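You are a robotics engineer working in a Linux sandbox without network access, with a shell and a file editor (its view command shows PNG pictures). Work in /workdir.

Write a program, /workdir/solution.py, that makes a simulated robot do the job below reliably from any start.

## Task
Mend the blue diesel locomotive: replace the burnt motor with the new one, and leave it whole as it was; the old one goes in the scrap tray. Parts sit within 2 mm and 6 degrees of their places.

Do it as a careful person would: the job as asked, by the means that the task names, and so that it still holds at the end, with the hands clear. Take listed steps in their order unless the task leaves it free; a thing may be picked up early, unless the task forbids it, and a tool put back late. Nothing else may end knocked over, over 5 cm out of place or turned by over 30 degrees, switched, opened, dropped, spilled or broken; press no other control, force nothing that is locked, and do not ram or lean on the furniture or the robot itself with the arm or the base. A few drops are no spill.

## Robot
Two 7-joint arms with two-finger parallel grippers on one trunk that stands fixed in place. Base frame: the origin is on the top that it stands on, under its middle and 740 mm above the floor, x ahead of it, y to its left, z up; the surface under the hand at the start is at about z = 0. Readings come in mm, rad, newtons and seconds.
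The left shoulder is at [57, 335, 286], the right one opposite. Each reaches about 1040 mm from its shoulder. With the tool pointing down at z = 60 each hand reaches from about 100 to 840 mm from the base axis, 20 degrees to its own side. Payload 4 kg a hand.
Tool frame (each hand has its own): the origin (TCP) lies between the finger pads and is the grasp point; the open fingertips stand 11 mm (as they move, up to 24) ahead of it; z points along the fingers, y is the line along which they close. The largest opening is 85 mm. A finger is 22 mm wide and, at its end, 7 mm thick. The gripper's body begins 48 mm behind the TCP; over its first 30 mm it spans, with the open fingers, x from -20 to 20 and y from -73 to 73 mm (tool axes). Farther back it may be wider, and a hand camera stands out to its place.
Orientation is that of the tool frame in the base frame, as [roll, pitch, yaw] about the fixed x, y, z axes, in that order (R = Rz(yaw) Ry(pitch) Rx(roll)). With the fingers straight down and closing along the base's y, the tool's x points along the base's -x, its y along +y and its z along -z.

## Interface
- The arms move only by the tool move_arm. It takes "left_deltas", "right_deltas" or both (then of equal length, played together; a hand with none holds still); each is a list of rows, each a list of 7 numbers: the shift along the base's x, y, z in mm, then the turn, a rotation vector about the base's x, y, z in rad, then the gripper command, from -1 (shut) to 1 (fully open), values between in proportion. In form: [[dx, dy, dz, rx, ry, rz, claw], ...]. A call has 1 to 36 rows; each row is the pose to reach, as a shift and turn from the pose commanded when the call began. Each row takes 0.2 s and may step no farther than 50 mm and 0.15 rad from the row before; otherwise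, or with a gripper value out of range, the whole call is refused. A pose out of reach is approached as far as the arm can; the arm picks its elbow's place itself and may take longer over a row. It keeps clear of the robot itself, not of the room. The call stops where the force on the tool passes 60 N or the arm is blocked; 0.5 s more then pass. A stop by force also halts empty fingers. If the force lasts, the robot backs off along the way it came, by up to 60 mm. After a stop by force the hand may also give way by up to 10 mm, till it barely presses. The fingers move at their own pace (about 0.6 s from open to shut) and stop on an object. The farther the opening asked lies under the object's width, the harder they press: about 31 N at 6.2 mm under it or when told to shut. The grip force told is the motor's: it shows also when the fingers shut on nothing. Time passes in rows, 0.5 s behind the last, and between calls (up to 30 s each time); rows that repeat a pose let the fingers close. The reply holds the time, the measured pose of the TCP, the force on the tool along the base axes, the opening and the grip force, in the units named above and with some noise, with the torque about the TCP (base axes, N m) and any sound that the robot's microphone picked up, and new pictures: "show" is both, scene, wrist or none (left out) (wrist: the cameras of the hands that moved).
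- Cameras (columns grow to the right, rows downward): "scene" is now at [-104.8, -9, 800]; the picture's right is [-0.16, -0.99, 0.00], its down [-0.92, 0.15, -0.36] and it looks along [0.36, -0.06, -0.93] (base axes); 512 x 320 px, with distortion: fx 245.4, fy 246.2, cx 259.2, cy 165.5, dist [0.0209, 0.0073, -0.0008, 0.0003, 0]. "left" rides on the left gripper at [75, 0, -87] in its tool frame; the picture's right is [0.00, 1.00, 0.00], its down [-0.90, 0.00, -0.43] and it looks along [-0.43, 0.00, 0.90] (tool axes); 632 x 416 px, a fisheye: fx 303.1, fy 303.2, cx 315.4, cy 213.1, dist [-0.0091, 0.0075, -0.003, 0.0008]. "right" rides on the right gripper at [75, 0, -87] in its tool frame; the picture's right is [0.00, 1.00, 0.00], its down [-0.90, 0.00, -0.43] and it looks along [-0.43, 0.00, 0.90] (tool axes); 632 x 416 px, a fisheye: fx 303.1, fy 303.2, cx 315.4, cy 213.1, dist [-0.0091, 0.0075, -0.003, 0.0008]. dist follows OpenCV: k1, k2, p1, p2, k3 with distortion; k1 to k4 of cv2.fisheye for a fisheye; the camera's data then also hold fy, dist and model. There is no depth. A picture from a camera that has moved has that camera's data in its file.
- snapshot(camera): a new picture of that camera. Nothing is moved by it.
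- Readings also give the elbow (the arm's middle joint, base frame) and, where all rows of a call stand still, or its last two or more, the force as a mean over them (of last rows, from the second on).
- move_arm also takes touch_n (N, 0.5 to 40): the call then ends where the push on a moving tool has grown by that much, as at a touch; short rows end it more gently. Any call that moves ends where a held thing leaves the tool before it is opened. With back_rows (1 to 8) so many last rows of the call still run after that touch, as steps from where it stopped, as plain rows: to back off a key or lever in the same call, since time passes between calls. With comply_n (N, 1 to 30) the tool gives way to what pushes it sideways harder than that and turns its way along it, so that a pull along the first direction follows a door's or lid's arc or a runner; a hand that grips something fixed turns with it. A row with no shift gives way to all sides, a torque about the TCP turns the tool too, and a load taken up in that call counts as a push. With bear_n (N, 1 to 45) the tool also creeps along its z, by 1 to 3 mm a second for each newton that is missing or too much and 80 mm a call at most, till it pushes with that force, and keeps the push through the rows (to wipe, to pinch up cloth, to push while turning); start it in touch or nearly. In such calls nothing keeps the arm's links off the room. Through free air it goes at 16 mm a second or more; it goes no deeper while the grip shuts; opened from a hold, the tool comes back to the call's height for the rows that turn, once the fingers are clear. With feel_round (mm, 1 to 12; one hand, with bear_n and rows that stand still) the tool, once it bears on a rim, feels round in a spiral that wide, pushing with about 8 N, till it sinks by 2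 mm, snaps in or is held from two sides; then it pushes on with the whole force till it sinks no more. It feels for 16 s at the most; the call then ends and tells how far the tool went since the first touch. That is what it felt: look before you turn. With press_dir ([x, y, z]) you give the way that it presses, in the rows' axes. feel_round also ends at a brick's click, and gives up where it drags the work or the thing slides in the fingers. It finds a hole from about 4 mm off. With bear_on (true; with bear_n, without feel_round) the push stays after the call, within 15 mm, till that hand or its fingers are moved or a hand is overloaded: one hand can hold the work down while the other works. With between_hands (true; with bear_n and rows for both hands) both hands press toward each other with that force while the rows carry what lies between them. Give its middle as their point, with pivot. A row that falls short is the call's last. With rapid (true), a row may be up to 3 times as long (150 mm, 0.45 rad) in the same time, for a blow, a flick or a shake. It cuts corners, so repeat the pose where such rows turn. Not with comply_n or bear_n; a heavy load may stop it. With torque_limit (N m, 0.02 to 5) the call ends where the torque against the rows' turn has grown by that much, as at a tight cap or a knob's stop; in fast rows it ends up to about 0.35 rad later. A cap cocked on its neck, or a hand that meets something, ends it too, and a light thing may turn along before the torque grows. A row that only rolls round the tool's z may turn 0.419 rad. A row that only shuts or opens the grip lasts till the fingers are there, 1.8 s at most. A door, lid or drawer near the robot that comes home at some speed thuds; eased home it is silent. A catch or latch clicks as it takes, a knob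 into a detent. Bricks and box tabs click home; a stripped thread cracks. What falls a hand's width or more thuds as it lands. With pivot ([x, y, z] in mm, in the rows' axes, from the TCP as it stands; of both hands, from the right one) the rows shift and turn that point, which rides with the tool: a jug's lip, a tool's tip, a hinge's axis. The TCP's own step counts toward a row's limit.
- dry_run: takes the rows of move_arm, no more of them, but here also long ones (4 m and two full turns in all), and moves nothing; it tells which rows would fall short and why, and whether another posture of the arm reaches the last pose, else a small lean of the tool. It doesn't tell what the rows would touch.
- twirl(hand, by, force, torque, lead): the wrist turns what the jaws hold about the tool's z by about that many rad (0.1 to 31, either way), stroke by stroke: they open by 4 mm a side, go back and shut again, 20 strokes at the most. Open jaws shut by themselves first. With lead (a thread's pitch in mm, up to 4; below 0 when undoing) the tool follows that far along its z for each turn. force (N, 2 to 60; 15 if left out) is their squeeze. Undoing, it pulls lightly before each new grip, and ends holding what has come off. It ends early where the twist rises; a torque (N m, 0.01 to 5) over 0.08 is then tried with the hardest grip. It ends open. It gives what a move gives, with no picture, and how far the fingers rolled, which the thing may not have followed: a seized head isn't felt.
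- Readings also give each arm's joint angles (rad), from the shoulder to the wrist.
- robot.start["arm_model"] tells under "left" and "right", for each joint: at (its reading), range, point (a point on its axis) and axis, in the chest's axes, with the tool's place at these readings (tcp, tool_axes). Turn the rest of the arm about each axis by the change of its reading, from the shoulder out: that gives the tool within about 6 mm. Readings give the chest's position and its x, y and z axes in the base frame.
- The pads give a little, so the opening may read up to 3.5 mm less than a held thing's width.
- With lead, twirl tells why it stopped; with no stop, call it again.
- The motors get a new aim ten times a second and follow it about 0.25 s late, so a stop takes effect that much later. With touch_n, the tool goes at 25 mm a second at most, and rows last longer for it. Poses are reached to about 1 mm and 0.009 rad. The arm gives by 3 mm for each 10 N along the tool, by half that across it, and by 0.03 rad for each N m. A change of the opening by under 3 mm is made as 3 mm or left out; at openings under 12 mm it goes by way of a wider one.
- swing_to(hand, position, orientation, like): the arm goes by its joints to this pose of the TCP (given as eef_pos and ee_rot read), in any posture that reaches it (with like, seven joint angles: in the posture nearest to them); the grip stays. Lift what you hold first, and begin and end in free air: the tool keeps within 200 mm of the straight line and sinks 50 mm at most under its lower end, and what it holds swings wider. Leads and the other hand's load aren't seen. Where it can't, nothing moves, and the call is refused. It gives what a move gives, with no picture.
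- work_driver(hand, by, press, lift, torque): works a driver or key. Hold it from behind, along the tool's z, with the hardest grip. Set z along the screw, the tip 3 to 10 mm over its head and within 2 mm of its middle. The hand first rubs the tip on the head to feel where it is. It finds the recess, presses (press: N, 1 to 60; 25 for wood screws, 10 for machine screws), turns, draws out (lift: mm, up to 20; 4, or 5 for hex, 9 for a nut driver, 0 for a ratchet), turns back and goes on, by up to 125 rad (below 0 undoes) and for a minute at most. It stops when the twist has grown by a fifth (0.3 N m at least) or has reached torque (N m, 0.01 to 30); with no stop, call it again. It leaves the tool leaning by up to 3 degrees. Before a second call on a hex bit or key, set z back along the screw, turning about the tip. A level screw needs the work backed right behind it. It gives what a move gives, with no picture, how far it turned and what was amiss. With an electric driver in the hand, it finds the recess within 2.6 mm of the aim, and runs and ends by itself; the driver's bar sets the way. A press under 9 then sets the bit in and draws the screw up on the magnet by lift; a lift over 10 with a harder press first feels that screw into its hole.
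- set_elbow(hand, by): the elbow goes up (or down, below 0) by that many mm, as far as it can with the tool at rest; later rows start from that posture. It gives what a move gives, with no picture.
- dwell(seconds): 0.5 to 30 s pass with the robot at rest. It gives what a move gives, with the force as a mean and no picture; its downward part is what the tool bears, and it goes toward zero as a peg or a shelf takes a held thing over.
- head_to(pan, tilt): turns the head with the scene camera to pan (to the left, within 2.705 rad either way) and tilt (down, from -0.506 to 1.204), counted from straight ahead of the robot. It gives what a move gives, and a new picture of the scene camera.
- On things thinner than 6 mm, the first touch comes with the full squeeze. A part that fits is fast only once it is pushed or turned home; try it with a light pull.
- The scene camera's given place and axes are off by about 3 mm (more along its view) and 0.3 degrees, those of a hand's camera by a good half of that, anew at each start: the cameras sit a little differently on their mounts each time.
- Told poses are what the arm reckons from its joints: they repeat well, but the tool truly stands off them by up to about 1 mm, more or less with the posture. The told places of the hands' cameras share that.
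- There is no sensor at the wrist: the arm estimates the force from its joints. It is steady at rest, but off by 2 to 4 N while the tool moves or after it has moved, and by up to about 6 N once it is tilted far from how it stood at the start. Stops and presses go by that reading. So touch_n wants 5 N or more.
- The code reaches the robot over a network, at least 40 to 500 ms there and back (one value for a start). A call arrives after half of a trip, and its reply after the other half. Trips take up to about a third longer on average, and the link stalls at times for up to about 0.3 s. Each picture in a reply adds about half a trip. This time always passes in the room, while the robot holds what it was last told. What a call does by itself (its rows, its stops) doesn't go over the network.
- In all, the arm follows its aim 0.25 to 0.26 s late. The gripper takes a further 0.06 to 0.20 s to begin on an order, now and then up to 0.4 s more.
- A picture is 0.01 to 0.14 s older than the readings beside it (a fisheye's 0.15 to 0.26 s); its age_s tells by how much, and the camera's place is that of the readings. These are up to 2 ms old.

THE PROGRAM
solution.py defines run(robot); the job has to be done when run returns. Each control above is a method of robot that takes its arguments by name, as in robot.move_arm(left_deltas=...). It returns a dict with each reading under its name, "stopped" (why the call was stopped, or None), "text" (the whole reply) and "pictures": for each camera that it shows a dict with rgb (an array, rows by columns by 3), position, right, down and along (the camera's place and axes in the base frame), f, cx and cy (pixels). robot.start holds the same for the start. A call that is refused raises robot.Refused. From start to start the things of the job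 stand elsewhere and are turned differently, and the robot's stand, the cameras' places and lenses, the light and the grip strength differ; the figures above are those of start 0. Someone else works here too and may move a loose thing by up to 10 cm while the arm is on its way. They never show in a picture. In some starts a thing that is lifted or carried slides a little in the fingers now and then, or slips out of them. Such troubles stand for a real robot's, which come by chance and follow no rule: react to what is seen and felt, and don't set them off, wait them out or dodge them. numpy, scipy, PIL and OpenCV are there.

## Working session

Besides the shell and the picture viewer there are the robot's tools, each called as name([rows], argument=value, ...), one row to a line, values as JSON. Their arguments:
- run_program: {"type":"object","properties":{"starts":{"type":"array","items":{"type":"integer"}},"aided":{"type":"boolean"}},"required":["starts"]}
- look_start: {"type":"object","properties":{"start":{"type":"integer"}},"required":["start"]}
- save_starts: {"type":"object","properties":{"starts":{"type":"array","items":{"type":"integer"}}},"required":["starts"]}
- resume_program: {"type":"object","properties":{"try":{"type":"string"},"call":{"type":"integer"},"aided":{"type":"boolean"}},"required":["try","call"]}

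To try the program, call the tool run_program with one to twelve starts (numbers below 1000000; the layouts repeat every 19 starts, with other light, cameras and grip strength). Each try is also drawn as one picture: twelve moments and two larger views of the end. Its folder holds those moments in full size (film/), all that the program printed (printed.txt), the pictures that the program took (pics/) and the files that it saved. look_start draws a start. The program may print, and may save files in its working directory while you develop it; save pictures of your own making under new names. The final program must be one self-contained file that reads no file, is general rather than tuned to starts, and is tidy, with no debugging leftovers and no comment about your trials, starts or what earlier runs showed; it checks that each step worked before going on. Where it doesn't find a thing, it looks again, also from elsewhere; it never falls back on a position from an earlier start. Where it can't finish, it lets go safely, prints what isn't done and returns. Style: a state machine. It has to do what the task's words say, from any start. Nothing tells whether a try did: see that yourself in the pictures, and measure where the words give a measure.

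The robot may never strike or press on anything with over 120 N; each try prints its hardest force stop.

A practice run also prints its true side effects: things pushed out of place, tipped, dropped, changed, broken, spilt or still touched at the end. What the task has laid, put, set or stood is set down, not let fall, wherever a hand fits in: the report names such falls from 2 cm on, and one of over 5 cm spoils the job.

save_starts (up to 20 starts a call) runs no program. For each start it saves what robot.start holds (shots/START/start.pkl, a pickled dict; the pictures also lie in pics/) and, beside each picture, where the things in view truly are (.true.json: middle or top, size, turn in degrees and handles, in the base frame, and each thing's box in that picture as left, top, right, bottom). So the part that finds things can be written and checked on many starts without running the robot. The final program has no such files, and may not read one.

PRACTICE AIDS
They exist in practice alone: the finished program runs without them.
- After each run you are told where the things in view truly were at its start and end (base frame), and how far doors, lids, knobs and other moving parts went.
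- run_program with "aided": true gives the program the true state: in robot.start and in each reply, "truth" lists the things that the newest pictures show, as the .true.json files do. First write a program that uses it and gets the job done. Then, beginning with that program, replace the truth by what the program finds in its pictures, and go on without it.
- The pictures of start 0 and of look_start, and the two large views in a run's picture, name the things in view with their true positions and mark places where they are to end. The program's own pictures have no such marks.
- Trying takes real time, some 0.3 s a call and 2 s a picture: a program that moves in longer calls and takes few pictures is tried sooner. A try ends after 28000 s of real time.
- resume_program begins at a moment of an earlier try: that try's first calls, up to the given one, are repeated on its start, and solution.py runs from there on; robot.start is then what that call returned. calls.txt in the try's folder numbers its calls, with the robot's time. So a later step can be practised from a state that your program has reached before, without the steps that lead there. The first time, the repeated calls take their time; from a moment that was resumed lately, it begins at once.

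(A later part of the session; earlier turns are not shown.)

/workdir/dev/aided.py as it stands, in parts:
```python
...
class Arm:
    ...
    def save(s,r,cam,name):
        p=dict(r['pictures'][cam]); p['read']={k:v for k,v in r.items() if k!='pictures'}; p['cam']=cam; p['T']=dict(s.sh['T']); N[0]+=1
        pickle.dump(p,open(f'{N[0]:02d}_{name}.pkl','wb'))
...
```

View /workdir/dev/m217.png

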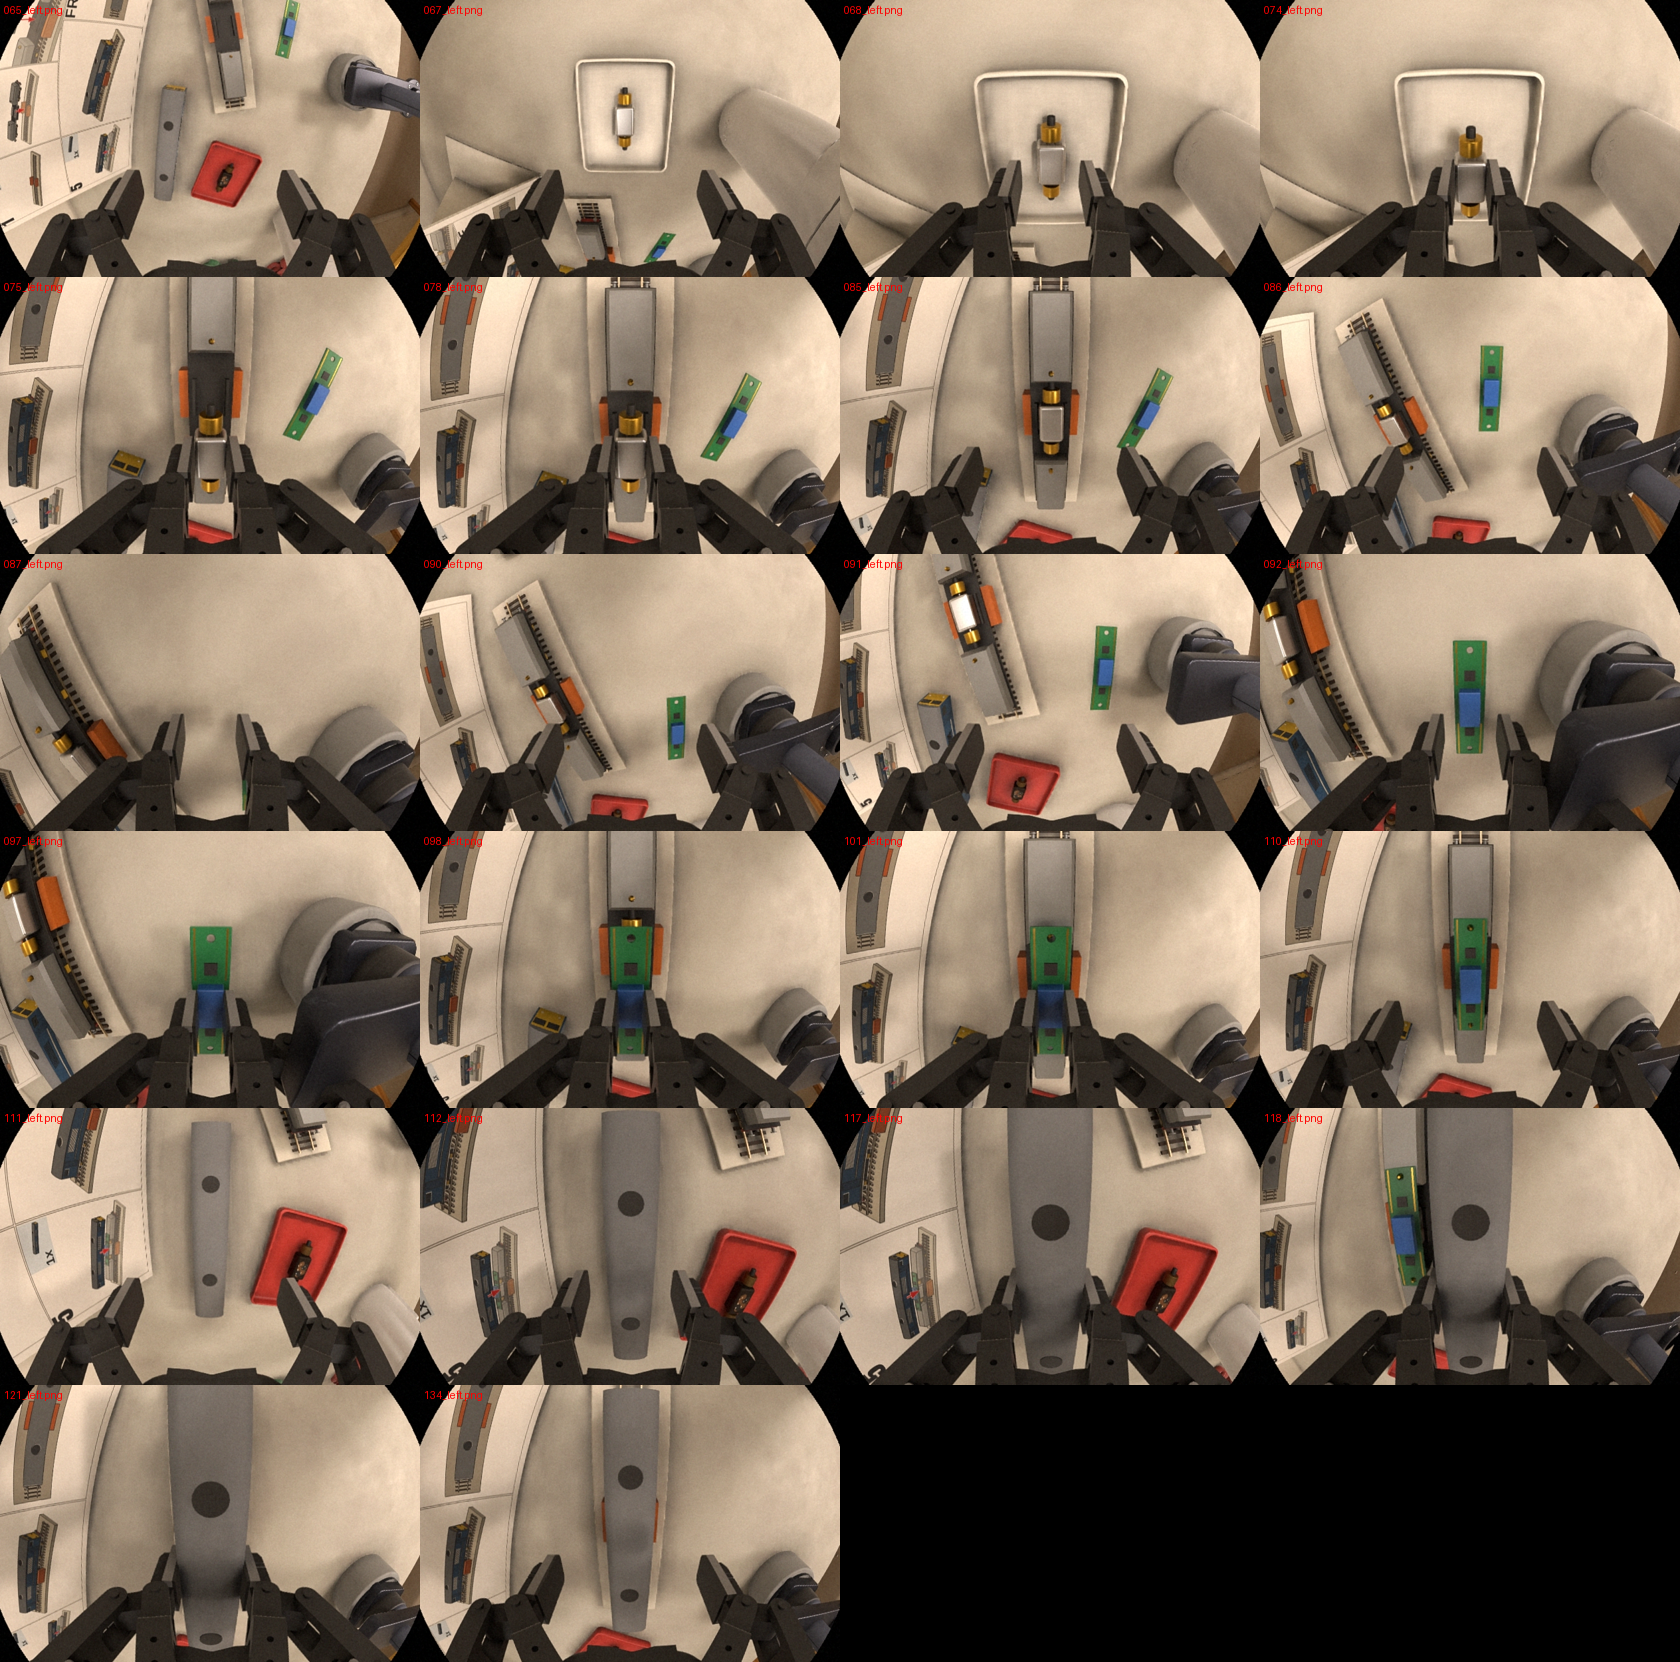

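```bash
cd /workdir && python3 - <<'E'
import glob,os
from PIL import Image, ImageDraw
sel={214:('084_left','103_left','129_left'),219:('084_left','104_left','130_right'),220:('088_left','108_left','129_left'),221:('087_left','110_left','133_left'),222:('090_left','110_left','136_right')}
W,H=280,380
M=Image.new('RGB',(W*5,H*3))
for c,(s,ns) in enumerate(sel.items()):
    for r,n in enumerate(ns):
        im=Image.open(f'/workdir/runs/028_start{s}/pics/{n}.png').convert('RGB').crop((176,0,456,380))
        ImageDraw.Draw(im).text((4,4),f'{s} {n}',fill=(255,0,0)); M.paste(im,(c*W,r*H))
M.save('/workdir/dev/m028.png')
E
md5sum solution.py runs/027_start200/solution.py runs/028_start223/solution.py
```

```text
07735b2b8dafec501ad1fef67d75fe84  solution.py
07735b2b8dafec501ad1fef67d75fe84  runs/027_start200/solution.py
07735b2b8dafec501ad1fef67d75fe84  runs/028_start223/solution.py
```

View /workdir/dev/m028.png

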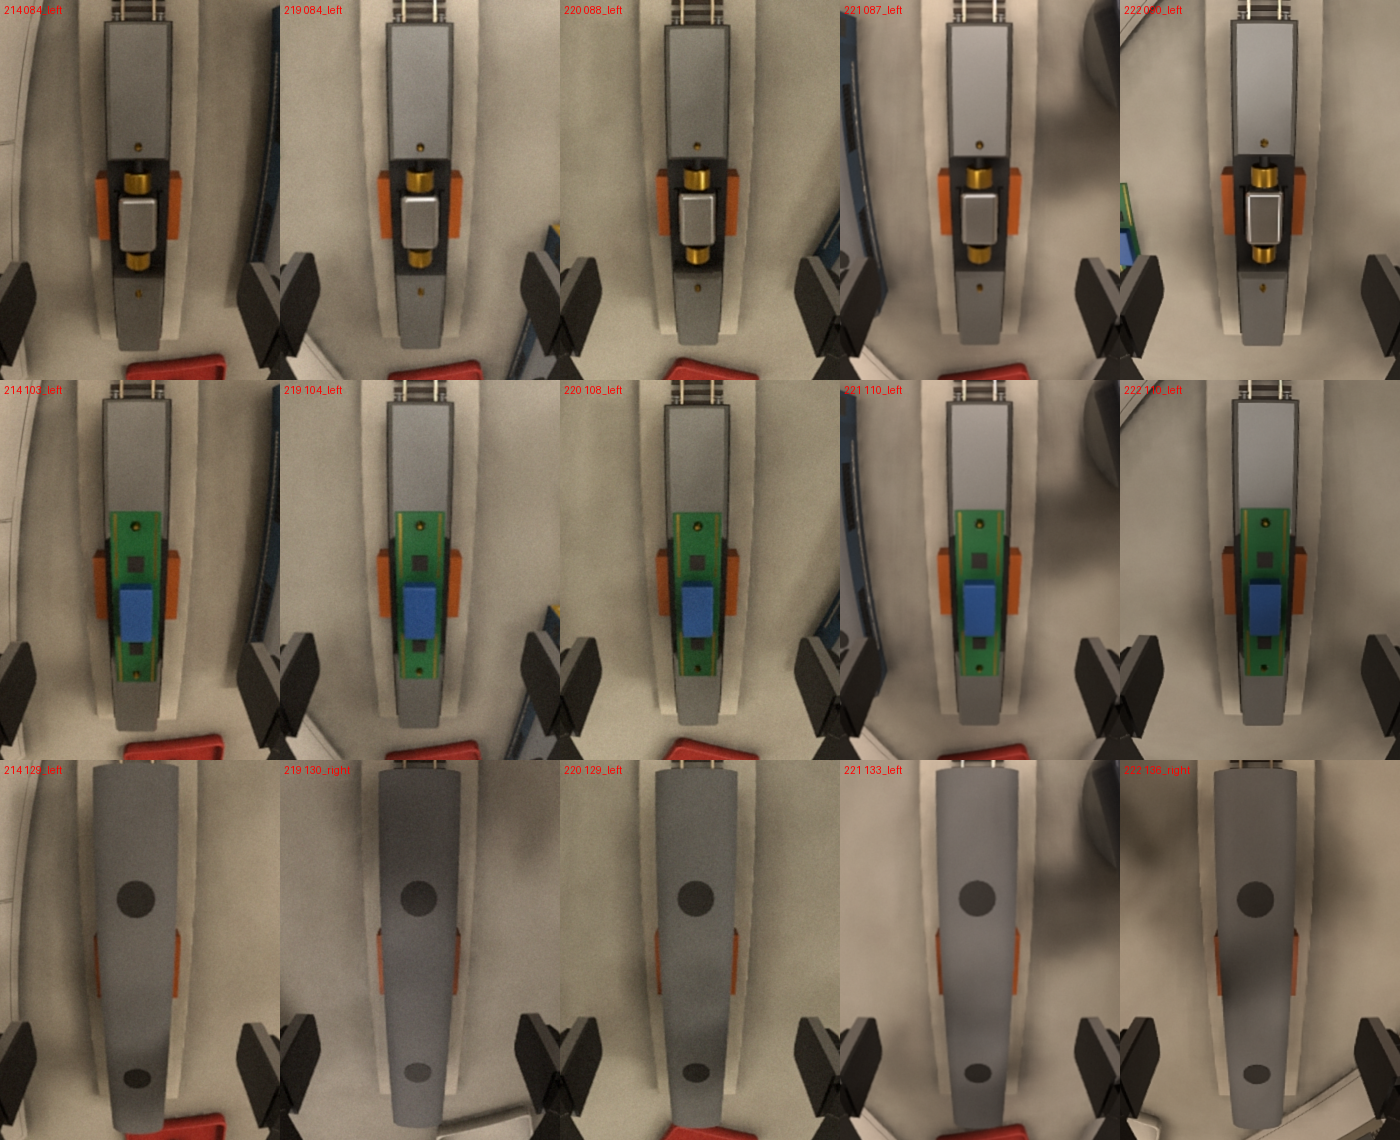

